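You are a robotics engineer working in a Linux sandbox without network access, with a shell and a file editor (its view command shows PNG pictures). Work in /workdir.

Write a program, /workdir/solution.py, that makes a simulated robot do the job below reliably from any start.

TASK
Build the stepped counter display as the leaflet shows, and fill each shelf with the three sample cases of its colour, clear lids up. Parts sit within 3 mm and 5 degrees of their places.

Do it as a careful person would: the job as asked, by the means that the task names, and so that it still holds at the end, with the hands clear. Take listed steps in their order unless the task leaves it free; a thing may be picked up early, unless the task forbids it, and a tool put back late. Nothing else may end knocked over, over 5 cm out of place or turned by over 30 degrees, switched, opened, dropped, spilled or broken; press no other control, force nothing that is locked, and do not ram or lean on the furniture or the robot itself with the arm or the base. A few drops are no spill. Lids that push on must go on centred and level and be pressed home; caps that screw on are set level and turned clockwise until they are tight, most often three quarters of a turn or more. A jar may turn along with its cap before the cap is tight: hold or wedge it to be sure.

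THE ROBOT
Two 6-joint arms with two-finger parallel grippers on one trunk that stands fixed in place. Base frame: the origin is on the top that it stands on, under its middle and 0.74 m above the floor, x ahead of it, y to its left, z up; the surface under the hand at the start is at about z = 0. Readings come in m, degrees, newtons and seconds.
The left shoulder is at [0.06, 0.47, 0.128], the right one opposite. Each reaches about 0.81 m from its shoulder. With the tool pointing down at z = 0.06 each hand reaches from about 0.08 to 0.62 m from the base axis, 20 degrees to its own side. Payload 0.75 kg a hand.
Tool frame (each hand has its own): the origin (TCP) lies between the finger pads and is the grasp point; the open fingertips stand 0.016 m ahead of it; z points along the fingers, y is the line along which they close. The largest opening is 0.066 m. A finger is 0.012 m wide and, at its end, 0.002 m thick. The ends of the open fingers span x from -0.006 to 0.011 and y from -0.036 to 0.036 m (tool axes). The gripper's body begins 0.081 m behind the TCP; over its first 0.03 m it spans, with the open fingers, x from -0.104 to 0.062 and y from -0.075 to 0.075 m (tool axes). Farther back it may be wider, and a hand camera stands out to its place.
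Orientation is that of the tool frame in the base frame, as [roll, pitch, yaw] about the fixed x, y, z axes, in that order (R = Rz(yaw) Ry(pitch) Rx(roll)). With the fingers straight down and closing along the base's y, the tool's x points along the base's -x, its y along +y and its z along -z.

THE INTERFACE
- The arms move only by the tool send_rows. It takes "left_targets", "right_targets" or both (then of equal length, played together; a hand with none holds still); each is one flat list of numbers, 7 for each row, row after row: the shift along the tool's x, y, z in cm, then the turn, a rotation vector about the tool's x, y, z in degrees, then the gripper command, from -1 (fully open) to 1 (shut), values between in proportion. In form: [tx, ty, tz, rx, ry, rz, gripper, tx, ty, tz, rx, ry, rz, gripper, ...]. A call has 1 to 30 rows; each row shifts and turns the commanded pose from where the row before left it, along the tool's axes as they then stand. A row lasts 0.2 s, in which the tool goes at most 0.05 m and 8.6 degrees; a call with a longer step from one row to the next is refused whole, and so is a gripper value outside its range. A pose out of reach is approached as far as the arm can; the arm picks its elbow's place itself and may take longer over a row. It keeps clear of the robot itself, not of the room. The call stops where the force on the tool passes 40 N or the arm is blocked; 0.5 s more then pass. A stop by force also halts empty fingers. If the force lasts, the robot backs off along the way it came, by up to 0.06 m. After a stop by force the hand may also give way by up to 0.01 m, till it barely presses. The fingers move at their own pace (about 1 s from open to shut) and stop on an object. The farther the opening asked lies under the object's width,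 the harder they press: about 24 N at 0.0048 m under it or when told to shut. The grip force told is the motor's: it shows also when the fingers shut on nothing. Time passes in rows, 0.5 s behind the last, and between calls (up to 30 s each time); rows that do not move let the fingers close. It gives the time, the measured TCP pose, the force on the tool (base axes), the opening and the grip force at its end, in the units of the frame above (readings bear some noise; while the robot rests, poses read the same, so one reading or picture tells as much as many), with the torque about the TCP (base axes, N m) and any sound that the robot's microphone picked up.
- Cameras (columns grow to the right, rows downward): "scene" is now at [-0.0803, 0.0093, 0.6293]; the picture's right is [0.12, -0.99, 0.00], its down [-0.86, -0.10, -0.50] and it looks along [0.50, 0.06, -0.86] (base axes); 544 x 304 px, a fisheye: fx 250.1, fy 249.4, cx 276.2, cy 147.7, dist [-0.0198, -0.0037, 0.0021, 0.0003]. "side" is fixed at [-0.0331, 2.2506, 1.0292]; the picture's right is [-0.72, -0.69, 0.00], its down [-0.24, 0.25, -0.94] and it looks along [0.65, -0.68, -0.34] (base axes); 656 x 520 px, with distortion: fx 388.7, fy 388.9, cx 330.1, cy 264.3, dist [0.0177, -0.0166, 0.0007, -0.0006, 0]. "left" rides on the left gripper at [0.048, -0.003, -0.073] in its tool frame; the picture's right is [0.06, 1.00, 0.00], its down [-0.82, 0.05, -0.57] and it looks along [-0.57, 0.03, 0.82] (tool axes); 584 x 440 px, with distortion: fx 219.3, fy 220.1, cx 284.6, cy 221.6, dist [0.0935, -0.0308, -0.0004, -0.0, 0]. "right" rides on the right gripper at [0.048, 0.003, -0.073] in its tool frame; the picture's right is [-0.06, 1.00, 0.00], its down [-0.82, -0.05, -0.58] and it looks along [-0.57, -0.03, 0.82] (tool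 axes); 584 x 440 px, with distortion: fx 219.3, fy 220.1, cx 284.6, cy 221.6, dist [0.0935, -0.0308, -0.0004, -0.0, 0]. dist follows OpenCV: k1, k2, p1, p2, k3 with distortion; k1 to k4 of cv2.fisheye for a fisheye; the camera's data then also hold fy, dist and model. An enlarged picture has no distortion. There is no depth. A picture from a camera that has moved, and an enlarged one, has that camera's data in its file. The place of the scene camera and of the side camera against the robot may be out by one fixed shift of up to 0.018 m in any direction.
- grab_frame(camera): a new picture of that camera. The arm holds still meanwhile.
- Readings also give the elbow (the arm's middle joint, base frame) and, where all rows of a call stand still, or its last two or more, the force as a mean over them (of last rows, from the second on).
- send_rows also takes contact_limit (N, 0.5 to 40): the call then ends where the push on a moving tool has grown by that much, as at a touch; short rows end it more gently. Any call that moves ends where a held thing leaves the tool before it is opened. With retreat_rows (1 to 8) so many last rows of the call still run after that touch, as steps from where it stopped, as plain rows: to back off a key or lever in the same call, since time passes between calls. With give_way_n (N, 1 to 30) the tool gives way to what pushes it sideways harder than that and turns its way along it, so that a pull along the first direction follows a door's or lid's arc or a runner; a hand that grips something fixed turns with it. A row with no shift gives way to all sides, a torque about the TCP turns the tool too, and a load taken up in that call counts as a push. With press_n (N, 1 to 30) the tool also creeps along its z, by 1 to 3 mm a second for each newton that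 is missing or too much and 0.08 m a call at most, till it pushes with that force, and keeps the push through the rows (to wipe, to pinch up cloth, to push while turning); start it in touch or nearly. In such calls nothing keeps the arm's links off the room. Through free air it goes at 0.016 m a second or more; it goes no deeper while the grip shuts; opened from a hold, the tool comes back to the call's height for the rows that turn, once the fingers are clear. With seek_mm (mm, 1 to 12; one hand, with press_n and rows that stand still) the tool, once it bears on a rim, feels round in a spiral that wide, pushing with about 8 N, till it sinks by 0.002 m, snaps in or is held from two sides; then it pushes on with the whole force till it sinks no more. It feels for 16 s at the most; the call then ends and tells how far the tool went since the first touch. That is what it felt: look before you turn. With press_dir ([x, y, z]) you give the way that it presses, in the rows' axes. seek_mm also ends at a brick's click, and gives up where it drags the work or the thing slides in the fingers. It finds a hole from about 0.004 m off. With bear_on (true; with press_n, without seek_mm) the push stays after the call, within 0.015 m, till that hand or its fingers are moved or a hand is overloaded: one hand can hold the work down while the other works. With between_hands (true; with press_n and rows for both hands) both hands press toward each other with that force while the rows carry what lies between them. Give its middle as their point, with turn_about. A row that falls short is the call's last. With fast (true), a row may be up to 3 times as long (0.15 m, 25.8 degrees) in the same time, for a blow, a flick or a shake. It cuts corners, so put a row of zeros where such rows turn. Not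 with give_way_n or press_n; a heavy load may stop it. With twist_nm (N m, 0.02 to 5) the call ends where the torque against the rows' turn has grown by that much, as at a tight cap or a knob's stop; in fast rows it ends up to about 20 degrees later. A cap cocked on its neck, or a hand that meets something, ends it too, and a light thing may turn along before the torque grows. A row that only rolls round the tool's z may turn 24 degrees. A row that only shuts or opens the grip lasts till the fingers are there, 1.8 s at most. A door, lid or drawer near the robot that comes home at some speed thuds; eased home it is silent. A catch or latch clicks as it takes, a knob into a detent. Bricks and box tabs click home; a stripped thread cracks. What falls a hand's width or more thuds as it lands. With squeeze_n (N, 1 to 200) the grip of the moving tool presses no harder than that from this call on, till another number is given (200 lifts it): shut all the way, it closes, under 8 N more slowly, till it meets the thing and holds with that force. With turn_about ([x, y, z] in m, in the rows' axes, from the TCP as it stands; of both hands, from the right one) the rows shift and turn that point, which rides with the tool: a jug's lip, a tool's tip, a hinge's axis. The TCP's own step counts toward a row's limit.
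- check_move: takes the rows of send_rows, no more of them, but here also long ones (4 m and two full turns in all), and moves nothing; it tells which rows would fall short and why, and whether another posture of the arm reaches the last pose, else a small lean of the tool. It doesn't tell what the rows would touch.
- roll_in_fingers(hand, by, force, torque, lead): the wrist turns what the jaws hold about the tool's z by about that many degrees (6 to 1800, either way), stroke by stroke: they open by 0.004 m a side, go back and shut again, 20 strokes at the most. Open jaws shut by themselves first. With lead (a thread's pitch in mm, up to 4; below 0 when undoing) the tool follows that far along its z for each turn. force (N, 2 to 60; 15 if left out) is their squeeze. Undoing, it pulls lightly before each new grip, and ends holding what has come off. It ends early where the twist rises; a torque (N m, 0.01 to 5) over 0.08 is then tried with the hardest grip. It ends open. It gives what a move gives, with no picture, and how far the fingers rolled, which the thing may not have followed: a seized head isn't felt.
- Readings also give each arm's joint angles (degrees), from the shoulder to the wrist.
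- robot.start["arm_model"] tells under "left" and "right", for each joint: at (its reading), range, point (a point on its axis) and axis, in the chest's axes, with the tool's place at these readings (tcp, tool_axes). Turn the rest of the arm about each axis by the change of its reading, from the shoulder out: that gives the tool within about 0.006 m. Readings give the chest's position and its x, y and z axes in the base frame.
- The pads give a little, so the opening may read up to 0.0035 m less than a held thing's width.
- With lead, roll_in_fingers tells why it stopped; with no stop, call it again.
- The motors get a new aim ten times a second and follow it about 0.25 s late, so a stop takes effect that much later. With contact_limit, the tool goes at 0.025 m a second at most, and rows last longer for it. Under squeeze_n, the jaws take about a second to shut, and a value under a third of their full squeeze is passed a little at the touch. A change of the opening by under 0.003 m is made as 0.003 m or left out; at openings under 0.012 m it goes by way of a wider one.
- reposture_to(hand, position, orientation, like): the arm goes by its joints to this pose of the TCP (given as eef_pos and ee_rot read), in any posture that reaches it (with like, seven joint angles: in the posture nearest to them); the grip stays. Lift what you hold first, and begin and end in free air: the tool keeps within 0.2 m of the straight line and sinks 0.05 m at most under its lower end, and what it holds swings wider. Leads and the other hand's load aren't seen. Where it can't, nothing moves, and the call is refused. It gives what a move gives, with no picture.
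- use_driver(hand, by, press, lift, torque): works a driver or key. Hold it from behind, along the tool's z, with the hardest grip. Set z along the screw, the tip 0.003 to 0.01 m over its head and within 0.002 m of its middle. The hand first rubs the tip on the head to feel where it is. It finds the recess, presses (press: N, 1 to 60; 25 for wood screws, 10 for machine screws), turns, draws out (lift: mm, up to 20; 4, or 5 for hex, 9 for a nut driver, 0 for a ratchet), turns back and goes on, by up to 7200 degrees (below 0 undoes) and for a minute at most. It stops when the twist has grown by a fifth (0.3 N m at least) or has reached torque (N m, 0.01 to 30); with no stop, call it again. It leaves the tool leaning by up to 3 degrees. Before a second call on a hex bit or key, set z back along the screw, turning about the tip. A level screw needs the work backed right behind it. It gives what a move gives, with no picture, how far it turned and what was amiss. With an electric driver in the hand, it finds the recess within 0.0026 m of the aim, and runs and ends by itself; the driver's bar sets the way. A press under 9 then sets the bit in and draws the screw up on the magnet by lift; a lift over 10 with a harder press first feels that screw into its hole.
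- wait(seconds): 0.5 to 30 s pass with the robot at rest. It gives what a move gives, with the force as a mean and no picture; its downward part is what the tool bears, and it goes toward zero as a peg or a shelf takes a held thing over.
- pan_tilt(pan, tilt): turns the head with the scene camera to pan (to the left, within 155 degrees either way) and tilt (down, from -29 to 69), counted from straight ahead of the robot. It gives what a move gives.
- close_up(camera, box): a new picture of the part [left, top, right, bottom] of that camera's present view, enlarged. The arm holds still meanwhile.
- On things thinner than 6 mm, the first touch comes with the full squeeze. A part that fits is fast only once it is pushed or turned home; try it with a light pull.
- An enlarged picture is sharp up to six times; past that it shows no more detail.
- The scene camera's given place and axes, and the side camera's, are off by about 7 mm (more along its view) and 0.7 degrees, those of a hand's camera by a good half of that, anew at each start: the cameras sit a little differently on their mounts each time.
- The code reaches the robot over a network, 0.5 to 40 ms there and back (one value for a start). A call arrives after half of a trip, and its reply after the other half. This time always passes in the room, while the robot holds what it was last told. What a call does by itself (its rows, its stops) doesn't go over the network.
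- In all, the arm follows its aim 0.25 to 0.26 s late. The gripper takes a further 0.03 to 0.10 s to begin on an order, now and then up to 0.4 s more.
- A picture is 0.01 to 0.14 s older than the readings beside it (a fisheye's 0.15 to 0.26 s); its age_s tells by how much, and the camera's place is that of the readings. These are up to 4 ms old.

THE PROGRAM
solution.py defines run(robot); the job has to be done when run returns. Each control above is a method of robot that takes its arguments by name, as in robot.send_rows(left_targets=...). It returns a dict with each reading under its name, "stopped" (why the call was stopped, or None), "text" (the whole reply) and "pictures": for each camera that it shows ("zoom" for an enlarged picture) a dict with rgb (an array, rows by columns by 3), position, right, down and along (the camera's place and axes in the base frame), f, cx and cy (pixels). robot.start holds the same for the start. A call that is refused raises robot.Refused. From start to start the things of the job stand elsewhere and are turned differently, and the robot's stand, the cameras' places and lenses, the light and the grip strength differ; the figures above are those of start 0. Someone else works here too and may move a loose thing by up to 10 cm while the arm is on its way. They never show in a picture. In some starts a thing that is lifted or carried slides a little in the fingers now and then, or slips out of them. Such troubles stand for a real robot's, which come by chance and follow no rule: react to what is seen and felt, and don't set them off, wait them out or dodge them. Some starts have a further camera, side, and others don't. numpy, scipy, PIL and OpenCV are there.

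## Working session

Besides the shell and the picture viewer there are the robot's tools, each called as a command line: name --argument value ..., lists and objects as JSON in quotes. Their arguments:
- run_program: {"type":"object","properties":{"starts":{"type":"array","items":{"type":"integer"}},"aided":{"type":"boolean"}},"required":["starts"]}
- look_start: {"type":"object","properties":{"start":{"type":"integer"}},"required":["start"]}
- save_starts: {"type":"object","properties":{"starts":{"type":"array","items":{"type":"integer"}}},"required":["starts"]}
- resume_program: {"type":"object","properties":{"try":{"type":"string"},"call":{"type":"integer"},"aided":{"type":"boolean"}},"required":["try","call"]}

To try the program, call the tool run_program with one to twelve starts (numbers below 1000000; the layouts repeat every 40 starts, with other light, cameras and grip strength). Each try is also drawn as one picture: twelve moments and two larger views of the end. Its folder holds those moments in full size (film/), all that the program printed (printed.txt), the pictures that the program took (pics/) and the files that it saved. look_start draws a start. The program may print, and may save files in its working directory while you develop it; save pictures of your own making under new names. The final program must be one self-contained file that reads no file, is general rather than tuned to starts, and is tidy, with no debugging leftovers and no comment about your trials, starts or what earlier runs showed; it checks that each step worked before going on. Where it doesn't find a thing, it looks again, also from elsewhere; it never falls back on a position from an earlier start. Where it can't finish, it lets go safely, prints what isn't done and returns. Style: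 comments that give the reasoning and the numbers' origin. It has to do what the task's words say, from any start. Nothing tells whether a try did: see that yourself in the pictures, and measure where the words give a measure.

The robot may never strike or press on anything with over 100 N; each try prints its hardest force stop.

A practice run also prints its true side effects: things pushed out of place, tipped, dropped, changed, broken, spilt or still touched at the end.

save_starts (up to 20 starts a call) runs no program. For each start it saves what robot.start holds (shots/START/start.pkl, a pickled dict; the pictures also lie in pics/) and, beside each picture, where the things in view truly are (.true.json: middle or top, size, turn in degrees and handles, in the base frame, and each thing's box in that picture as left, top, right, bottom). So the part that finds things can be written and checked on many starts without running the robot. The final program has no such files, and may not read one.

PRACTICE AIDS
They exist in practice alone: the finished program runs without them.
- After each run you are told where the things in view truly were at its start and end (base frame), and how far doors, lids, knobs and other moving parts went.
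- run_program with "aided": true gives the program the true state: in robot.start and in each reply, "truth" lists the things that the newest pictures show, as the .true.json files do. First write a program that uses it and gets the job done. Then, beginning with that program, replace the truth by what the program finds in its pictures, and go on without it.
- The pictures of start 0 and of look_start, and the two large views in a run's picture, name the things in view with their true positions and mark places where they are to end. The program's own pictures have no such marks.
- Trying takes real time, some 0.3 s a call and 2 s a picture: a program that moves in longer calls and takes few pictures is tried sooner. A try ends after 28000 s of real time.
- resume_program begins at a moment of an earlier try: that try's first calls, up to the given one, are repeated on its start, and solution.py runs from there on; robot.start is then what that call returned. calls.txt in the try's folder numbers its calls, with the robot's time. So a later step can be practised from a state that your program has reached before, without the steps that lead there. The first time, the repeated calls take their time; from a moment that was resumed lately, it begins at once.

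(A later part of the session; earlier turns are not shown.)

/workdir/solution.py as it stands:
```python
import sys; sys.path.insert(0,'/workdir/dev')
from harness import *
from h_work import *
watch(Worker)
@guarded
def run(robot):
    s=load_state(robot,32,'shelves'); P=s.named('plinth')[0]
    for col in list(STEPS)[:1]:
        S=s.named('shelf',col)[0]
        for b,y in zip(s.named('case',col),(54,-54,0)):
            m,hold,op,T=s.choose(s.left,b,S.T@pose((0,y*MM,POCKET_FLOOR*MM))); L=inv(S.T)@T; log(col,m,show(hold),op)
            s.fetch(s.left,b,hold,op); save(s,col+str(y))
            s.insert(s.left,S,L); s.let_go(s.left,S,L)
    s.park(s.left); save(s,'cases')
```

```bash
cd /workdir; wc -l src/*.py dev/*.py solution.py; cat src/a_geom.py src/b_chain.py
```

```text
    95 src/a_geom.py
    71 src/b_chain.py
   493 src/c_vision.py
   177 src/d_shapes.py
   179 src/e_arm.py
   224 src/f_scene.py
   147 src/g_plan.py
   185 src/h_work.py
    47 dev/cal.py
    46 dev/calib.py
    22 dev/dv.py
    70 dev/ex.py
    66 dev/ex2.py
    48 dev/fake.py
    67 dev/harness.py
    34 dev/kin.py
    19 dev/kin0.py
    19 dev/mock.py
    22 dev/mosaic.py
    11 dev/ov.py
    16 dev/plot.py
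    59 dev/pshapes.py
    24 dev/rect.py
    21 dev/sheet.py
    11 dev/sheet2.py
    14 dev/t1.py
    17 dev/t10.py
     6 dev/t10f.py
    35 dev/t11.py
    14 dev/t12.py
    10 dev/t13.py
    11 dev/t14.py
    25 dev/t15.py
    16 dev/t16.py
    28 dev/t17.py
    21 dev/t18.py
    14 dev/t19.py
    10 dev/t2.py
     9 dev/t20.py
    22 dev/t3.py
    19 dev/t4.py
    23 dev/t5.py
    32 dev/t6.py
    14 dev/t7.py
     9 dev/t8.py
    21 dev/t9.py
    16 dev/tile.py
    22 dev/world.py
    14 solution.py
  2595 total
from functools import cached_property
from itertools import combinations, product

import cv2
import numpy as np
from scipy.ndimage import gaussian_filter1d
from scipy.spatial import ConvexHull
from scipy.spatial.transform import Rotation

MM = 0.001
DEG = np.pi / 180
UP = np.array([0.0, 0.0, 1.0])


# ------------------------------------------------------------------ poses (4 x 4 matrices, metres)

def pose(at=(0, 0, 0), turn=None):
    T = np.eye(4)
    T[:3, 3] = at
    if turn is not None:
        T[:3, :3] = turn
    return T


def rot(axis, degrees):
    c, s = np.cos(degrees * DEG), np.sin(degrees * DEG)
    return np.array({'x': [[1, 0, 0], [0, c, -s], [0, s, c]],
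                     'y': [[c, 0, s], [0, 1, 0], [-s, 0, c]],
                     'z': [[c, -s, 0], [s, c, 0], [0, 0, 1]]}[axis], float)


def flat(x, y, z, yaw):
    """The pose of a thing that stands level."""
    return pose((x, y, z), rot('z', yaw))


def inv(T):
    return pose(-T[:3, :3].T @ T[:3, 3], T[:3, :3].T)


def carry(T, points):
    return np.asarray(points, float) @ T[:3, :3].T + T[:3, 3]


def from_step(step):
    return pose(step[:3], Rotation.from_rotvec(step[3:]).as_matrix())


def to_step(T):
    return np.r_[T[:3, 3], Rotation.from_matrix(T[:3, :3]).as_rotvec()]


def shifted(T, by):
    return pose(T[:3, 3] + by, T[:3, :3])


def yaw_of(T):
    return np.arctan2(T[1, 0], T[0, 0]) / DEG


def tilt_of(T):
    return np.arccos(np.clip(T[2, 2], -1, 1)) / DEG


def wrap(degrees, period=360):
    return (degrees + period / 2) % period - period / 2


def norm(v):
    return np.linalg.norm(v, axis=-1)


def unit(v):
    v = np.asarray(v, float)
    return v / np.maximum(norm(v), 1e-12)[..., None]


def gap(A, B):
    """Distance in mm and angle in degrees between two poses."""
    step = to_step(inv(A) @ B)
    return norm(step[:3]) / MM, norm(step[3:]) / DEG


def spread(xyz_mm, turn_degrees):
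    """Standard deviations of a pose along and about its own axes."""
    return np.r_[np.broadcast_to(xyz_mm, 3) * MM, np.broadcast_to(turn_degrees, 3) * DEG] + 1e-7


def log(*words):
    with open('log.txt', 'a') as file:
        print(*words, file=file)


def show(T):
    return (to_step(T) / [MM, MM, MM, DEG, DEG, DEG]).round(1).tolist()
from a_geom import *


# ------------------------------------------------------------------ an arm's joints

DOWN = rot('y', 180)  # the tool's axes with the fingers straight down
TIP = np.array([4.5, 0, 16]) * MM  # middle of the fingertips in the tool frame


def grasp(tip, heading, lean):
    """The tool's pose with its fingertips at tip (mm), leaning toward the heading and closing across it.

    With a positive lean the hand's camera hangs under the fingers, with a negative one it stands above them.
    """
    turn = rot('z', heading) @ rot('y', -lean) @ DOWN
    return pose(np.array(tip) * MM - turn @ TIP, turn)


class Chain:
    """Waist, shoulder, elbow, forearm roll, wrist pitch, wrist roll (degrees); lengths from robot.start['arm_model']."""
    UPPER, FORE, HAND = np.array([0.05955, 0, 0.3]), 0.3, 0.1998
    CRANK = np.arctan2(UPPER[0], UPPER[2]) / DEG  # the elbow's angle when the arm is straight
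    # Inside the joints' ranges, and away from the straight elbow and the straight wrist, where control is poor.
    LOW, HIGH = np.array([-120, -90, 22, -150, 12, -172]), np.array([120, 68, 165, 150, 123, 172])

    def __init__(self, side):
        self.shoulder = np.array([0.06, 0.47 * side, 0.128])

    def links(self, q):
        """The poses of the upper arm, the forearm, the wrist and the tool."""
        upper = pose(self.shoulder, rot('z', q[0]) @ rot('y', q[1]))
        fore = upper @ pose(self.UPPER, rot('y', q[2]))
        wrist = fore @ pose((0, 0, self.FORE), rot('z', q[3]) @ rot('y', q[4]))
        return upper, fore, wrist, wrist @ pose((0, 0, self.HAND), rot('z', q[5]))

    def tool(self, q):
        return self.links(q)[3]

    def joints(self, T):
        """The angles that bring the tool to T, or as near as the arm's length lets it."""
        wrist = T[:3, 3] - T[:3, 2] * self.HAND - self.shoulder
        upper = norm(self.UPPER)
        cosine = np.clip((wrist @ wrist - upper ** 2 - self.FORE ** 2) / (2 * upper * self.FORE), -1, 1)
        bend = np.arccos(cosine)
        slope = np.arctan2(norm(wrist[:2]), wrist[2]) - np.arctan2(self.FORE * np.sin(bend), upper + self.FORE * cosine)
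        waist = np.arctan2(wrist[1], wrist[0])
        M = (rot('z', waist / DEG) @ rot('y', (slope + bend) / DEG)).T @ T[:3, :3]
        return np.array([waist, slope - self.CRANK * DEG, bend + self.CRANK * DEG, np.arctan2(M[1, 2], M[0, 2]),
                         np.arccos(np.clip(M[2, 2], -1, 1)), np.arctan2(M[2, 1], -M[2, 0])]) / DEG

    def slack(self, q):
        """How many degrees the nearest joint has left."""
        return min((q - self.LOW).min(), (self.HIGH - q).min())

    def between(self, start, end, step_mm, step_degrees):
        """Postures from start to end, so close that the tool makes no larger steps than these."""
        count = 1
        while True:
            postures = np.linspace(start, end, count + 1)
            poses = [self.tool(q) for q in postures]
            worst = max(max(np.divide(gap(a, b), (step_mm, step_degrees))) for a, b in zip(poses, poses[1:]))
            if worst <= 1:
                return list(postures[1:])
            count = int(count * worst) + 1

    def raised(self, T, height):
        """T at that height, drawn in toward the shoulder as far as the arm's length demands."""
        T = shifted(T, UP * (height - T[2, 3]))
        while self.joints(T)[2] < self.LOW[2] + 8:
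            T = shifted(T, unit((self.shoulder - T[:3, 3]) * (1, 1, 0)) * 2 * MM)
        return T
```

```bash
cd /workdir; cat src/c_vision.py
```

```text
from a_geom import *


# ------------------------------------------------------------------ fitting edge models to pictures

# Range of hue (degrees) and least saturation after white balance. Wood (27 to 39) and yellow (41 to 50) lie close,
# so shapes have to tell them apart; shadows are warm, so these two need more saturation.
HUES = {'wood': (18, 44, 0.26), 'yellow': (38, 62, 0.26), 'pink': (-48, 4, 0.16), 'teal': (148, 196, 0.16),
        'blue': (198, 238, 0.2)}
# Weights on red, green and blue that sum to zero: grey gives 0, the named colour a large value.
TINT = {'wood': np.array([1, 0, -1]), 'pink': np.array([1, -1, 0]),
        'teal': np.array([-1, 0.7, 0.3]), 'yellow': np.array([0.5, 0.5, -1]), 'blue': np.array([-1, 0, 1])}


def rounded(half_x, half_y, radius=0.0):
    """The corners of a rectangle, counter-clockwise; a rounded corner is drawn as three chords."""
    return np.array([[sx * (half_x - radius) + radius * np.cos(a), sy * (half_y - radius) + radius * np.sin(a)]
                     for k, (sx, sy) in enumerate([(1, 1), (-1, 1), (-1, -1), (1, -1)])
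                     for a in ((np.array([0, 30, 60, 90]) + 90 * k) * DEG if radius else [0])])


class Solid:
    """A convex piece: its planes, its corners, and dots along its edges for testing clearance."""

    def __init__(self, corners, clear):
        hull = ConvexHull(corners)
        self.corners, self.clear = corners, clear
        self.planes = np.unique(hull.equations.round(7), axis=0)
        self.middle = corners.mean(0)
        self.radius = norm(corners - self.middle).max()
        on = np.abs(corners @ self.planes[:, :3].T + self.planes[:, 3]) < 1e-6
        self.dots = np.concatenate([np.linspace(corners[i], corners[j], int(norm(corners[i] - corners[j]) / (6 * MM)) + 2)
                                    for i, j in combinations(range(len(corners)), 2) if (on[i] & on[j]).sum() > 1])

    def distance(self, points):
        """From each point to the surface, below 0 inside; near corners it errs on the short side."""
        return (points @ self.planes[:, :3].T + self.planes[:, 3]).max(1)


class Shape:
    """The edges that a camera can find on a thing, and the convex solids that it is made of. Given in mm.

    An edge may name the side on which the thing's colour shows stronger (a lit top face against a side
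    face or the background). That tells apart edges which run close together.
    """

    def __init__(self, turns=1):
        self.edges, self.rich_side = np.zeros((0, 2, 3)), np.zeros((0, 3))
        self.solids = []
        self.alike = [flat(0, 0, 0, 360 * k / turns) for k in range(turns)]  # the turns that change nothing

    def line(self, a, b, rich=(0, 0, 0)):
        self.edges = np.r_[self.edges, np.array([[a, b]], float) * MM]
        self.rich_side = np.r_[self.rich_side, [unit(rich)]]

    def ring(self, half_x, half_y, z, rich=None, radius=0.0, at=(0, 0)):
        """A level rectangle. rich: 'in', 'out' or 'up'."""
        points = np.insert(rounded(half_x, half_y, radius) + at, 2, z, axis=1)
        for a, b in zip(points, np.roll(points, -1, 0)):
            inward = np.cross(UP, b - a)
            self.line(a, b, {'in': inward, 'out': -inward, 'up': UP, None: 0 * UP}[rich])

    def posts(self, half_x, half_y, low, high):
        for x, y in rounded(half_x, half_y):
            self.line((x, y, low), (x, y, high))

    def box(self, xs, ys, zs):
        self.hull(list(product(xs, ys, zs)))

    def hull(self, corners, clear=False):
        self.solids.append(Solid(np.array(corners, float) * MM, clear))

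    @cached_property
    def corners(self):
        return np.concatenate([solid.corners for solid in self.solids])

    @cached_property
    def middle(self):
        return (self.corners.min(0) + self.corners.max(0)) / 2

    @cached_property
    def radius(self):
        return norm(self.corners - self.middle).max()

    @cached_property
    def painted(self):
        """Dots where the thing has its colour: throughout the solids that are not clear."""
        low, high = self.corners.min(0), self.corners.max(0)
        dots = np.stack(np.meshgrid(*np.linspace(low, high, 23)[1::2].T), -1).reshape(-1, 3)
        return dots[np.min([solid.distance(dots) for solid in self.solids if not solid.clear], 0) < 0]


class Body:
    """A thing, a hand or a camera: its pose on its parent (None: in the base frame), and its shape."""

    def __init__(self, name, shape=None, local=None, parent=None, colour=None):
        self.name, self.shape, self.parent, self.colour = name, shape, parent, colour
        self.local = np.eye(4) if local is None else local
        self.seat = None  # a part's true place on its parent, once it is fitted

    @property
    def T(self):
        return self.local if self.parent is None else self.parent.T @ self.local

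    def put(self, T, parent=None):
        self.parent = parent
        self.local = T if parent is None else inv(parent.T) @ T

    def rides_on(self, other):
        return self is other or (self.parent is not None and self.parent.rides_on(other))


def camera_pose(picture):
    axes = Rotation.from_matrix(np.c_[picture['right'], picture['down'], picture['along']])
    return pose(picture['position'], axes.as_matrix())


def box_around(points, lens, aspect, least):
    """The box in a camera's plain picture that takes in the points (given in the camera's frame)."""
    across = norm(points[:, :2]) + 1e-9
    angle = np.arctan2(across, points[:, 2]).clip(0, 1.1)
    radius = angle if lens.get('model') == 'fisheye' else np.tan(angle)
    radius = radius * (1 + lens['dist'][0] * radius.clip(0, 1) ** 2)
    size = np.array(lens['rgb'].shape[1::-1])
    pixels = (points[:, :2] * (radius / across * lens['f'])[:, None] + (lens['cx'], lens['cy'])).clip(0, size)
    low, high = pixels.min(0), pixels.max(0)
    half = np.minimum(max(*((high - low) / (1, aspect)), least) * np.array([1, aspect]), size) / 2
    middle = ((low + high) / 2).clip(half, size - half)
    return np.r_[middle - half, middle + half].round().astype(int).tolist()


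def white_of(pixels):
    """The light's colour from pixels that are mostly table, which is a light grey."""
    brightness = pixels.sum(-1)
    white = np.median(pixels[brightness >= np.percentile(brightness, 60)], 0)
    return white / 150


class View:
    """A picture without distortion, and the camera that took it (x right, y down, z along)."""

    def __init__(self, picture, camera, white=(1, 1, 1)):
        self.camera = camera
        self.rgb = (picture['rgb'] / np.asarray(white)).astype(np.float32)
        self.f, self.centre = picture['f'], np.array([picture['cx'], picture['cy']])
        self.size = np.array(self.rgb.shape[1::-1])
        # In the logarithm a shadow changes no edge's contrast; the 20 keeps the grain of dark places down.
        self.log = np.log(self.rgb + 20)
        self.blurred = {}

    def project(self, points):
        local = carry(inv(self.camera.T), points)
        return local[..., :2] / np.maximum(local[..., 2:], 1e-4) * self.f + self.centre

    def rays(self, pixels):
        xy = (np.asarray(pixels, float) - self.centre) / self.f
        return np.concatenate([xy, np.ones_like(xy[..., :1])], -1) @ self.camera.T[:3, :3].T

    def sample(self, image, pixels):
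        pixels = pixels.astype(np.float32)
        return cv2.remap(image, pixels[..., 0], pixels[..., 1], cv2.INTER_LINEAR, borderMode=cv2.BORDER_REPLICATE)

    def on_level(self, pixel, z):
        """The point at height z that a pixel shows."""
        eye, ray = self.camera.T[:3, 3], self.rays(pixel)
        return eye + ray * (z - eye[2]) / np.minimum(ray[..., 2:], -1e-3)

    def shows(self, points):
        pixels = self.project(points)
        return ((pixels > 0) & (pixels < self.size)).all()

    @cached_property
    def hsv(self):
        return cv2.split(cv2.cvtColor(cv2.GaussianBlur(self.rgb, (0, 0), 1.0), cv2.COLOR_RGB2HSV))

    def coloured(self, colour):
        """The pixels of that colour."""
        hue, saturation, value = self.hsv
        low, high, least = HUES[colour]
        return ((hue - low) % 360 < high - low) & (saturation * value > least * value + 2) & (value > 20)

    def covered(self, bodies, grow=0):
        """The pixels that the bodies cover."""
        mask = np.zeros(self.rgb.shape[:2], np.uint8)
        for body in bodies:
            for solid in body.shape.solids:
                corners = carry(body.T, solid.corners)
                if carry(inv(self.camera.T), corners)[:, 2].min() > 0.005:
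                    cv2.fillConvexPoly(mask, cv2.convexHull(self.project(corners).round().astype(np.int32)), 1)
        return cv2.dilate(mask, np.ones((2 * grow + 1, 2 * grow + 1))) > 0

    @cached_property
    def edge_maps(self):
        """For 12 directions, at half size: how clearly (0 to 1) an edge of that direction passes near each pixel."""
        soft = cv2.GaussianBlur(self.log, (0, 0), 1.3)
        gx, gy = cv2.Sobel(soft, -1, 1, 0) / 8, cv2.Sobel(soft, -1, 0, 1) / 8
        a, b = (cv2.GaussianBlur(m.sum(2), (0, 0), 1.2) for m in (gx * gx - gy * gy, 2 * gx * gy))
        size, angle = np.hypot(a, b) ** 0.5, np.arctan2(b, a)
        size /= size + 0.02 + cv2.GaussianBlur(size, (0, 0), 6)
        return [cv2.GaussianBlur(np.float32(size * np.exp(8 * (np.cos(angle - k * np.pi / 6) - 1))), (0, 0), 1.5)[::2, ::2]
                for k in range(12)]

    def blurred_maps(self, blur):
        """The edge maps blurred by so many of their pixels, inside a rim of zeros."""
        if blur not in self.blurred:
            self.blurred[blur] = np.array([np.pad(cv2.GaussianBlur(m, (0, 0), blur + 0.1) * (1 + blur / 2), 1)
                                           for m in self.edge_maps])
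        return self.blurred[blur]


def hidden(points, eye, bodies):
    """Which of the points one of the bodies hides from the eye."""
    blocked = np.zeros(len(points), bool)
    reach = norm(points - eye)
    rays = (points - eye) / reach[:, None]
    for body in bodies:
        T = body.T
        solids = [solid for solid in body.shape.solids if not solid.clear]
        middles = carry(T, [solid.middle for solid in solids]) - eye
        along = (rays @ middles.T).clip(0, reach[:, None])
        aside = (middles ** 2).sum(1) - 2 * along * (rays @ middles.T) + along ** 2
        for solid, near in zip(solids, (aside < np.array([solid.radius for solid in solids]) ** 2).T):
            near &= ~blocked
            if near.any():
                normals = solid.planes[:, :3] @ T[:3, :3].T
                # The solids count as 0.15 mm smaller, so that none hides its own edges.
                outside = (points[near] - T[:3, 3]) @ normals.T + solid.planes[:, 3] + 0.15 * MM
                rate = (eye - points[near]) @ normals.T
                cross = -outside / np.where(np.abs(rate) < 1e-9, 1e-9, rate)
                enter = np.where(rate <= -1e-9, cross, 0).max(1).clip(0)
                blocked[near] = enter < np.where(rate > -1e-9, cross, 1).min(1)
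    return blocked


def clearance(movers, obstacles, enough):
    """The least distance between two sets of bodies, below 0 where they overlap; at most enough."""
    def placed(bodies):
        solids = [(body.T, solid) for body in bodies for solid in body.shape.solids]
        return solids, np.array([carry(T, s.middle) for T, s in solids]), np.array([s.radius for _, s in solids])

    (ours, here, size), (theirs, there, bulk) = placed(movers), placed(obstacles)
    apart = norm(here[:, None] - there) - size[:, None] - bulk
    for i, j in np.argwhere(apart < enough):
        (A, a), (B, b) = ours[i], theirs[j]
        across = inv(B) @ A
        if (carry(across, a.corners) @ b.planes[:, :3].T + b.planes[:, 3]).min(0).max() < enough:
            enough = min(enough, b.distance(carry(across, a.dots)).min(), a.distance(carry(inv(across), b.dots)).min())
    return enough


class Pieces:
    """The short pieces of one body's edges that a view should show."""
    LENGTH = 16  # pixels

    def __init__(self, view, body, blockers, border=4):
        self.view, self.body = view, body
        eye = view.camera.T
        ends = carry(body.T, body.shape.edges)
        along = np.linspace(0, 1, 9)[:, None]
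        probes = ends[:, None, 0] * (1 - along) + ends[:, None, 1] * along
        depth = carry(inv(eye), probes)[..., 2].clip(0.04).min(1)
        count = np.ceil(norm(ends[:, 1] - ends[:, 0]) * view.f / depth / self.LENGTH).astype(int).clip(1, 60)
        self.edge = np.repeat(np.arange(len(count)), count)
        self.share = 1 / count[self.edge]
        self.part = (np.arange(len(self.edge)) - (np.cumsum(count) - count)[self.edge] + 0.5) * self.share
        self.place(body.shape.edges)
        points, reach = carry(body.T, self.points), self.half @ body.T[:3, :3].T
        pixels = view.project(points)
        keep = (carry(inv(eye), points)[:, 2] > 0.02) & (pixels > border).all(1) & (pixels < view.size - border).all(1)
        keep &= norm(view.project(points + reach) - pixels) > 1.5
        ends = np.concatenate([(points + side * reach)[keep] for side in (-0.7, 0.7)])
        keep[keep] = ~hidden(ends, eye[:3, 3], blockers).reshape(2, -1).any(0)
        self.edge, self.part, self.share = self.edge[keep], self.part[keep], self.share[keep]
        self.place(body.shape.edges)

    def place(self, edges):
        a, b = edges[self.edge, 0], edges[self.edge, 1]
        self.points, self.half = a + (b - a) * self.part[:, None], (b - a) * self.share[:, None] / 2

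    def pixels(self):
        return self.view.project(carry(self.body.T, self.points))

    def aim(self):
        self.origin = self.pixels()
        self.reach = self.view.project(carry(self.body.T, self.points + self.half)) - self.origin
        self.normal = unit(self.reach)[:, ::-1] * [1, -1]
        self.kind = np.round(np.arctan2(*self.normal.T[::-1]) / DEG / 15).astype(int) % 12  # which edge map it is on
        self.length = np.minimum(2 * norm(self.reach) / self.LENGTH, 1)

    def scan(self, width):
        """Finds the steps of colour across each piece, to a fraction of a pixel."""
        self.aim()
        across = np.arange(-width - 4, width + 5)
        line = self.origin[:, None] + self.normal[:, None] * across[:, None]
        profile = np.mean([self.view.sample(self.view.log, line + t * self.reach[:, None])
                           for t in np.linspace(-0.8, 0.8, 9)], 0)
        step = norm(gaussian_filter1d(profile, 1.0, axis=1, order=1))
        before, here, after = step[:, 2:-4], step[:, 3:-3], step[:, 4:-2]
        self.offsets = across[3:-3] + 0.5 * (before - after) / np.minimum(before - 2 * here + after, -1e-9)
        # A crisp edge stands out from its flanks; the soft edge of a shadow does not.
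        crisp = here - 0.5 * np.minimum(step[:, :-6], step[:, 6:])
        peak = (here >= before) & (here > after)
        self.clarity = np.where(peak, crisp ** 2 / (crisp ** 2 + 0.014 ** 2), 0)
        self.offsets = np.where(peak, self.offsets, 1e3)
        if self.body.colour:
            rich = self.body.shape.rich_side[self.edge] * MM
            side = ((self.view.project(carry(self.body.T, self.points + rich)) - self.origin) * self.normal).sum(1)
            rise = gaussian_filter1d(np.exp(profile) @ TINT[self.body.colour], 1.0, axis=1, order=1)[:, 3:-3]
            self.clarity[rise * side[:, None] < -1e-3] *= 0.15

    def match(self, tolerance):
        """For each piece the way to the likeliest step, and how much that counts."""
        miss = self.offsets - ((self.pixels() - self.origin) * self.normal).sum(1)[:, None]
        merit = self.clarity * np.exp(-0.5 * (miss / tolerance) ** 2)
        best = (np.arange(len(miss)), merit.argmax(1))
        return np.where(merit[best] > 1e-4, miss[best], 0), merit[best] * self.length

    def motions(self, free):
        """The pieces in the camera's frame, and how they move there with each free pose: pieces x 3 x (6 a pose)."""
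        eye = self.view.camera.T
        points = carry(self.body.T, self.points)
        motions = np.zeros((len(points), 3, 6 * len(free)))
        for k, node in enumerate(free):
            sign = self.body.rides_on(node) - self.view.camera.rides_on(node)
            if sign:
                shift = sign * eye[:3, :3].T @ node.T[:3, :3]
                motions[..., 6 * k:6 * k + 3] = shift
                motions[..., 6 * k + 3:6 * k + 6] = np.cross(carry(inv(node.T), points)[:, None], shift)
        return carry(inv(eye), points), motions

    def slopes(self, free):
        """How the pieces move in the picture with each free pose."""
        points, motions = self.motions(free)
        x, y, z = points.T
        return np.stack([np.c_[1 / z, 0 * z, -x / z ** 2], np.c_[0 * z, 1 / z, -y / z ** 2]], 1) * self.view.f @ motions

    def scorer(self, free, thinning):
        """A function that tells, for many steps of the free poses at once, about how many pieces would lie on an edge."""
        self.aim()
        view = self.view
        points, motions, kinds, lengths = (column[::thinning] for column in (*self.motions(free), self.kind, self.length))

        def score(steps, blur):
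            maps = view.blurred_maps(blur)
            x, y, z = np.moveaxis(np.float32(points[..., None]) + np.float32(motions) @ np.float32(steps.T), 1, 0)
            scale = np.float32(view.f / 2) / np.maximum(z, 0.01)
            u, v = ((a * scale + np.float32(centre / 2 + 1.5)).astype(np.int32).clip(0, size - 1)
                    for a, centre, size in zip((x, y), view.centre, maps.shape[:0:-1]))
            return 3 * thinning * lengths @ maps[kinds[:, None], v, u]  # the maps are about a third on an edge
        return score


class Fit:
    """Moves the free bodies till the edges of the given ones lie on the edges in the views.

    sights: (view, bodies) pairs. free: {body: spread of its pose as it is believed now}.
    """
    NOISE = 1.0  # pixels; more than the grain gives, as the errors along an edge are not independent

    def __init__(self, sights, free, blockers):
        self.sights, self.free, self.blockers = sights, list(free), blockers
        self.believed = self.state()
        self.weight = np.concatenate([free[node] for node in self.free]) ** -2.0
        self.pieces, self.covariance = [], np.diag(1 / self.weight)

    def state(self):
        return [node.local for node in self.free]

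    def restore(self, state):
        for node, local in zip(self.free, state):
            node.local = local

    def drift(self):
        return np.concatenate([to_step(inv(a) @ b) for a, b in zip(self.believed, self.state())])

    def cut(self, sights, border=4):
        pieces = [Pieces(view, body, self.blockers, border) for view, bodies in sights for body in bodies
                  if len(body.shape.edges)]
        return [p for p in pieces if len(p.points)]

    def solve(self, rows, misses, weights):
        normal = np.diag(self.weight)
        pull = -self.weight * self.drift()
        for row, miss, weight in zip(rows, misses, weights):
            normal += (row.T * weight) @ row
            pull += (row.T * weight) @ miss
        self.covariance = np.linalg.inv(normal)
        step = (self.covariance @ pull).reshape(-1, 6)
        self.restore([local @ from_step(s) for local, s in zip(self.state(), step)])

    def refine(self, stages=((8, 3.5), (5, 1.8), (3, 1.0)), sights=None):
        for width, tolerance in stages:
            self.pieces = self.cut(sights or self.sights)
            for p in self.pieces:
                p.scan(width)
            rows = [np.einsum('ni,nij->nj', p.normal, p.slopes(self.free)) for p in self.pieces]
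            for _ in range(5):
                found = [p.match(tolerance) for p in self.pieces]
                self.solve(rows, [m for m, _ in found], [w / (self.NOISE * tolerance) ** 2 for _, w in found])
        return self

    def tally(self, body=None):
        """How much edge was found where it should be, and how much should be there (in pieces)."""
        pieces = [p for p in self.pieces if body is None or p.body is body]
        return sum(p.match(1.0)[1].sum() for p in pieces), sum(p.length.sum() for p in pieces)

    def quality(self, body=None):
        found, expected = self.tally(body)
        return found / (expected + 3)

    def search(self, view, bodies, radius, starts=None, paint=None, judge=lambda: 1, keep=5):
        """For a first guess that is up to radius pixels off: from each start, slides the edges over the
        picture; then refines the best few matches and keeps the one that shows the most edge.

        paint: how well each pixel suits the last of the bodies. judge: a factor on a refined match's merit.
        """
        r = int(radius) // 2
        maps = [np.pad(m, 2 * r + 2) for m in view.edge_maps]
        if paint is not None:
            paint = np.pad(paint[::2, ::2].astype(np.float32), 2 * r + 2)

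        def window(image, pixel):
            u, v = (np.round(pixel.clip(-2 * r, view.size + 2 * r) / 2).astype(int) + r + 2).tolist()
            return image[v:v + 2 * r + 1, u:u + 2 * r + 1]

        guesses = []
        for start in starts or [self.state()]:
            self.restore(start)
            pieces = self.cut([(view, bodies)], border=-r)
            if not pieces:
                continue
            for p in pieces:
                p.aim()
            pixels, kinds, lengths = (np.concatenate([getattr(p, a) for p in pieces]) for a in ('origin', 'kind', 'length'))
            score = sum((window(maps[kind], pixel) - 0.04) * length for pixel, kind, length in zip(pixels, kinds, lengths))
            if paint is not None:
                dots = view.project(carry(bodies[-1].T, bodies[-1].shape.painted))
                score *= 0.1 + np.mean([window(paint, dot) for dot in dots[::len(dots) // 30 + 1]], 0)
            peaks = np.argwhere(score == cv2.dilate(score, np.ones((5, 5))))
            for v, u in peaks[np.argsort(-score[tuple(peaks.T)])[:keep]]:
                guesses.append((score[v, u], start, pieces, pixels + 2 * np.array([u - r, v - r])))
        results, tried = [(-np.inf, self.believed, self.believed)], []
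        for _, start, pieces, target in sorted(guesses, key=lambda guess: -guess[0])[:5 * keep]:
            self.believed = start
            self.restore(start)
            for _ in range(3):
                rows = np.concatenate([p.slopes(self.free) for p in pieces]).reshape(2 * len(target), -1)
                miss = target - np.concatenate([p.pixels() for p in pieces])
                self.solve([rows], [miss.ravel()], [np.full(miss.size, 2.0 / len(target))])
            outline = np.concatenate([view.project(carry(body.T, body.shape.corners)) for body in bodies])
            if any(np.median(norm(outline - other)) < 4 for other in tried):
                continue
            tried.append(outline)
            self.refine(((12, 5.0), (8, 3.0), (4, 1.3)), [(view, bodies)])
            found, expected = self.tally()
            results.append((judge() * (found - 0.2 * expected) - 0.5 * (self.weight * self.drift() ** 2).sum(), start, self.state()))
            if len(tried) == keep:
                break
        _, self.believed, best = max(results, key=lambda result: result[0])
        self.restore(best)
        return self

    def hunt(self, keep=6):
        """For a first guess as rough as its spread: scores many random poses on the edge maps, lets the
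        best climb by ever smaller random steps, refines the few highest and keeps the one with the most edge."""
        pieces = self.cut(self.sights, border=-10)
        self.results = []
        if not pieces:
            return self
        thinning = sum(len(p.points) for p in pieces) // 400 + 1
        scorers = [p.scorer(self.free, thinning) for p in pieces]
        slopes = np.concatenate([p.slopes(self.free) for p in pieces])
        stiffness = np.einsum('nij,nik->jk', slopes, slopes) / len(slopes)
        random, count = np.random.default_rng(0), len(self.weight)
        steps = np.zeros((1, count))
        # Pixels that a step moves the edges by, blur of the maps, tries from each pose, poses kept.
        for stride, blur, tries, kept in ((999, 3, 16000, 150), (5, 2, 40, 100), (3, 1, 40, 60), (2, 0, 40, 40), (1, 0, 40, 40)):
            scatter = np.linalg.inv(np.diag(self.weight) + stiffness / stride ** 2)
            moves = np.r_[random.multivariate_normal(np.zeros(count), scatter, tries - 1), np.zeros((1, count))]
            tried = (steps[:, None] + moves).reshape(-1, count)
            scores = sum(score(tried, blur) for score in scorers) - 0.3 * tried ** 2 @ self.weight
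            best = scores.reshape(-1, tries).argmax(1) + tries * np.arange(len(steps)) if len(steps) > 1 else np.arange(tries)
            steps = tried[best[np.argsort(-scores[best])[:kept]]]
        start, chosen, results = self.state(), [], []
        for step in steps:
            if len(chosen) < keep and all((step - other) @ stiffness @ (step - other) > 6 for other in chosen):
                chosen.append(step)
                self.restore([local @ from_step(s) for local, s in zip(start, step.reshape(-1, 6))])
                found, expected = self.refine(((6, 2.5), (4, 1.3))).tally()
                results.append((found - 0.2 * expected - 0.5 * self.weight @ self.drift() ** 2, self.state()))
        self.results = [round(float(r[0])) for r in results]
        self.restore(max(results, key=lambda result: result[0])[1])
        return self
```

```bash
cd /workdir; cat src/d_shapes.py
```

```text
from c_vision import *


# ------------------------------------------------------------------ the things (mm, measured in enlarged pictures)

CHEEK_Y = 88  # grooves and slots lie this far from the middle
BOARD, RIDGE = 9, 21  # heights of the plinth's board and of the ridges that hold the grooves
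STEPS = {'pink': (60, 24), 'teal': (8, 46), 'yellow': (-44, 68)}  # the leaflet's order; tab's x and tread's height
POCKETS, POCKET_FLOOR, SHELF_TOP = (-54, 0, 54), 4, 9.9
FORK_X, FORK_FLOOR = -77, 82
TRAY_FLOOR = 4
WORN = 0.35  # the wooden parts' edges are rounded, so they show this much lower


def plinth_shape():
    """x runs along the grooves."""
    s = Shape(turns=2)
    s.ring(96, 103, 0)
    s.ring(96, 103, BOARD - 2 * WORN, 'in')
    s.posts(96, 103, 0, BOARD)
    s.box((-96, 96), (-103, 103), (0, BOARD - 2 * WORN))
    for y in (-CHEEK_Y, CHEEK_Y):
        s.ring(92.7, 9.4, BOARD, 'out', 6.5, (0, y))
        s.ring(92.7, 9.3, RIDGE - WORN, 'in', 6.5, (0, y))
        s.ring(88.4, 4.9, RIDGE - WORN, None, 0, (0, y))
        s.ring(86.4, 3.25, 18.4, 'out', 0, (0, y))
        for k in (-1, 1):
            wall = [(3.25, BOARD), (3.25, 18.4), (4.9, RIDGE - WORN), (9.3, RIDGE - WORN), (9.3, BOARD)]
            s.hull([(x, y + k * w, z) for x in (-88, 88) for w, z in wall])
            s.hull([(k * x, y + m * w, z) for m in (-1, 1) for x, w in ((88.4, 8.8), (92.7, 3.9)) for z in (BOARD, RIDGE - WORN)])
    return s


def cheek_shape():
    """x points to the low end."""
    s = Shape()
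    outline = [(-86, 0), (86, 0)]
    for x, tread in STEPS.values():
        tread -= WORN
        tab = [(x + 8.8, tread), (x + 8.8, tread + 7), (x + 7.1, tread + 10),
               (x - 7.1, tread + 10), (x - 8.8, tread + 7), (x - 8.8, tread)]
        outline += [(x + 26, tread), *tab, (x - 26, tread)]
        s.box((-86, x + 26), (-3, 3), (0, tread))
        s.hull([(a, y, z) for a, z in tab for y in (-3, 3)])
    s.box((-86, -70), (-3, 3), (0, FORK_FLOOR))
    for k, end in ((1, -70), (-1, -86)):
        prong = [(end, 102 - WORN), (FORK_X + k * 3.65, 102 - WORN), (FORK_X + k * 2.55, 99), (FORK_X + k * 2.55, FORK_FLOOR)]
        outline += prong[::k]
        s.hull([(x, y, z) for x, z in prong + [(end, FORK_FLOOR)] for y in (-3, 3)])
    for (x, z), (x2, z2) in zip(outline, outline[1:] + outline[:1]):
        s.line((x, -3, z), (x, 3, z))
        for y in (-3, 3):
            s.line((x, y, z), (x2, y, z2), (0, -y * (z == z2 > 0), 0))
    return s


def shelf_shape():
    """y runs along the shelf."""
    s = Shape(turns=2)
    s.ring(24, 100, 0, 'up')
    s.ring(24, 100, SHELF_TOP, 'in')
    s.posts(24, 100, 0, SHELF_TOP)
    s.box((-24, 24), (-100, 100), (0, POCKET_FLOOR))
    for y in POCKETS:
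        s.ring(18.2, 18.2, SHELF_TOP, 'out', 0, (0, y))
        s.ring(18.2, 18.2, POCKET_FLOOR, None, 0, (0, y))
    for k in (-1, 1):
        s.ring(9.5, 3.55, SHELF_TOP, 'out', 0, (0, k * (CHEEK_Y + 0.1)))
        s.box((k * 18.2, k * 24), (-100, 100), (0, SHELF_TOP))
        s.box((-24, 24), (k * 18.2, k * 35.8), (0, SHELF_TOP))
        s.box((-24, 24), (k * 72.2, k * 100), (0, SHELF_TOP))
    return s


def case_shape():
    """A coloured base 7.5 high under a clear lid."""
    s = Shape(turns=4)
    s.ring(17.5, 17.5, 0, 'up', 4.8)
    s.ring(17.5, 17.5, 7.5, 'in', 4.8)
    s.ring(16.4, 16.4, 7.5, 'out', 3.7)
    s.ring(17.2, 17.2, 16, None, 4.8)
    corners = [(a * x, b * y) for a in (-1, 1) for b in (-1, 1) for x, y in ((17.5, 14.5), (14.5, 17.5))]
    s.hull([(x, y, z) for x, y in corners for z in (0, 7.5)])
    s.hull([(x, y, z) for x, y in corners for z in (7.5, 18)], clear=True)
    return s


def header_shape():
    """y runs along the sign, which is printed on both faces."""
    s = Shape(turns=2)
    rim, panel = rounded(100, 37.5, 7.4) + (0, 37.5), rounded(90, 24.3) + (0, 46.3)
    for x, outline in product((-2, 2), (rim, panel)):
        for a, b in zip(outline, np.roll(outline, -1, 0)):
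            s.line((x, *a), (x, *b), np.cross((1, 0, 0), (0, *(b - a))) * (outline is panel))
    s.hull([(x, y, z) for y, z in rim[[0, 3, 4, 7, 8, 11, 12, 15]] for x in (-2, 2)])
    s.painted = np.array(list(product((0,), range(-84, 85, 8), range(36, 65, 4)))) * MM
    return s


def tray_shape(half_y):
    s = Shape(turns=2)
    s.ring(140, half_y, 0, None, 12)
    s.ring(138.5, half_y - 1.5, 10, None, 10.5)
    s.box((-140, 140), (-half_y, half_y), (0, TRAY_FLOOR))
    for k in (-1, 1):
        s.box((k * 136, k * 140), (-half_y, half_y), (0, 10))
        s.box((-140, 140), (k * (half_y - 4), k * half_y), (0, 10))
    return s


def easel_shape():
    """The leaflet's stand: a board that leans back from its foot line, on a plate, with two props."""
    s = Shape()
    s.line((-151, -213, 262), (-151, 213, 262))
    s.line((0, -213, 3), (0, 213, 3))
    s.line((-200, -213, 2), (-200, 213, 2))
    for k in (-1, 1):
        s.line((0, k * 213, 3), (-151, k * 213, 262))
        s.line((0, k * 213, 2), (-200, k * 213, 2))
        s.line((-180, k * 131, 2), (-133, k * 131, 230))
    s.hull([(x - d, y, z) for x, z in ((0, 3), (-151, 262)) for y in (-213, 213) for d in (0, 2)])
    return s


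def holder_shape(half_x, half_y, height):
    """The slotted block on a tray in which a cheek or the header stands at first."""
    s = Shape()
    s.ring(half_x, half_y, 0, None, 5)
    s.ring(half_x, half_y, height, None, 5)
    s.box((-half_x, half_x), (-half_y, half_y), (0, height))
    return s


def finger_shape(side):
    """One finger in the tool frame with the grip shut: a wedge that widens from its tip to its carriage.

    Its edges are the three that outline it in the hand's camera, fitted to that camera's pictures.
    """
    s = Shape()
    near, far = (9.55, side * 0.25, 16), (-0.55, side * 0.25, 16)
    s.line(near, far)
    s.line(far, (-12.2, side * 3.2, -19))
    s.line((10.15, side * 2.2, 13), (16.6, side * 15.95, -19))
    s.hull([(x, side * y, 16 - back) for back in (0, 60, 73) for x in (-0.8 - 0.33 * back, 9.5 + 0.28 * back)
            for y in (0.08 * back, min(1 + 0.44 * back, 27.5))])
    s.box((-19, 24), (side * 2, side * 27.5), (-78, -57))
    return s


def hand_shape():
    """Slide rail, camera, camera bracket and motor housing in the tool frame."""
    s = Shape()
    s.box((-20, 25), (-75, 75), (-103, -78))
    s.box((36, 62), (-24, 24), (-92, -74))
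    s.box((-104, 60), (-25, 25), (-140, -98))
    s.box((-30, 30), (-30, 30), (-215, -98))
    return s


def upper_arm_shape():
    s = Shape()
    s.box((-24, 24), (-50, 50), (-30, 315))
    s.box((-24, 85), (-42, 42), (275, 325))
    return s


def forearm_shape():
    s = Shape()
    s.box((-24, 24), (-46, 46), (-25, 200))
    s.box((-24, 24), (-32, 32), (200, 325))
    return s


def block_shape(xs, ys, zs):
    s = Shape()
    s.box(xs, ys, zs)
    return s
```

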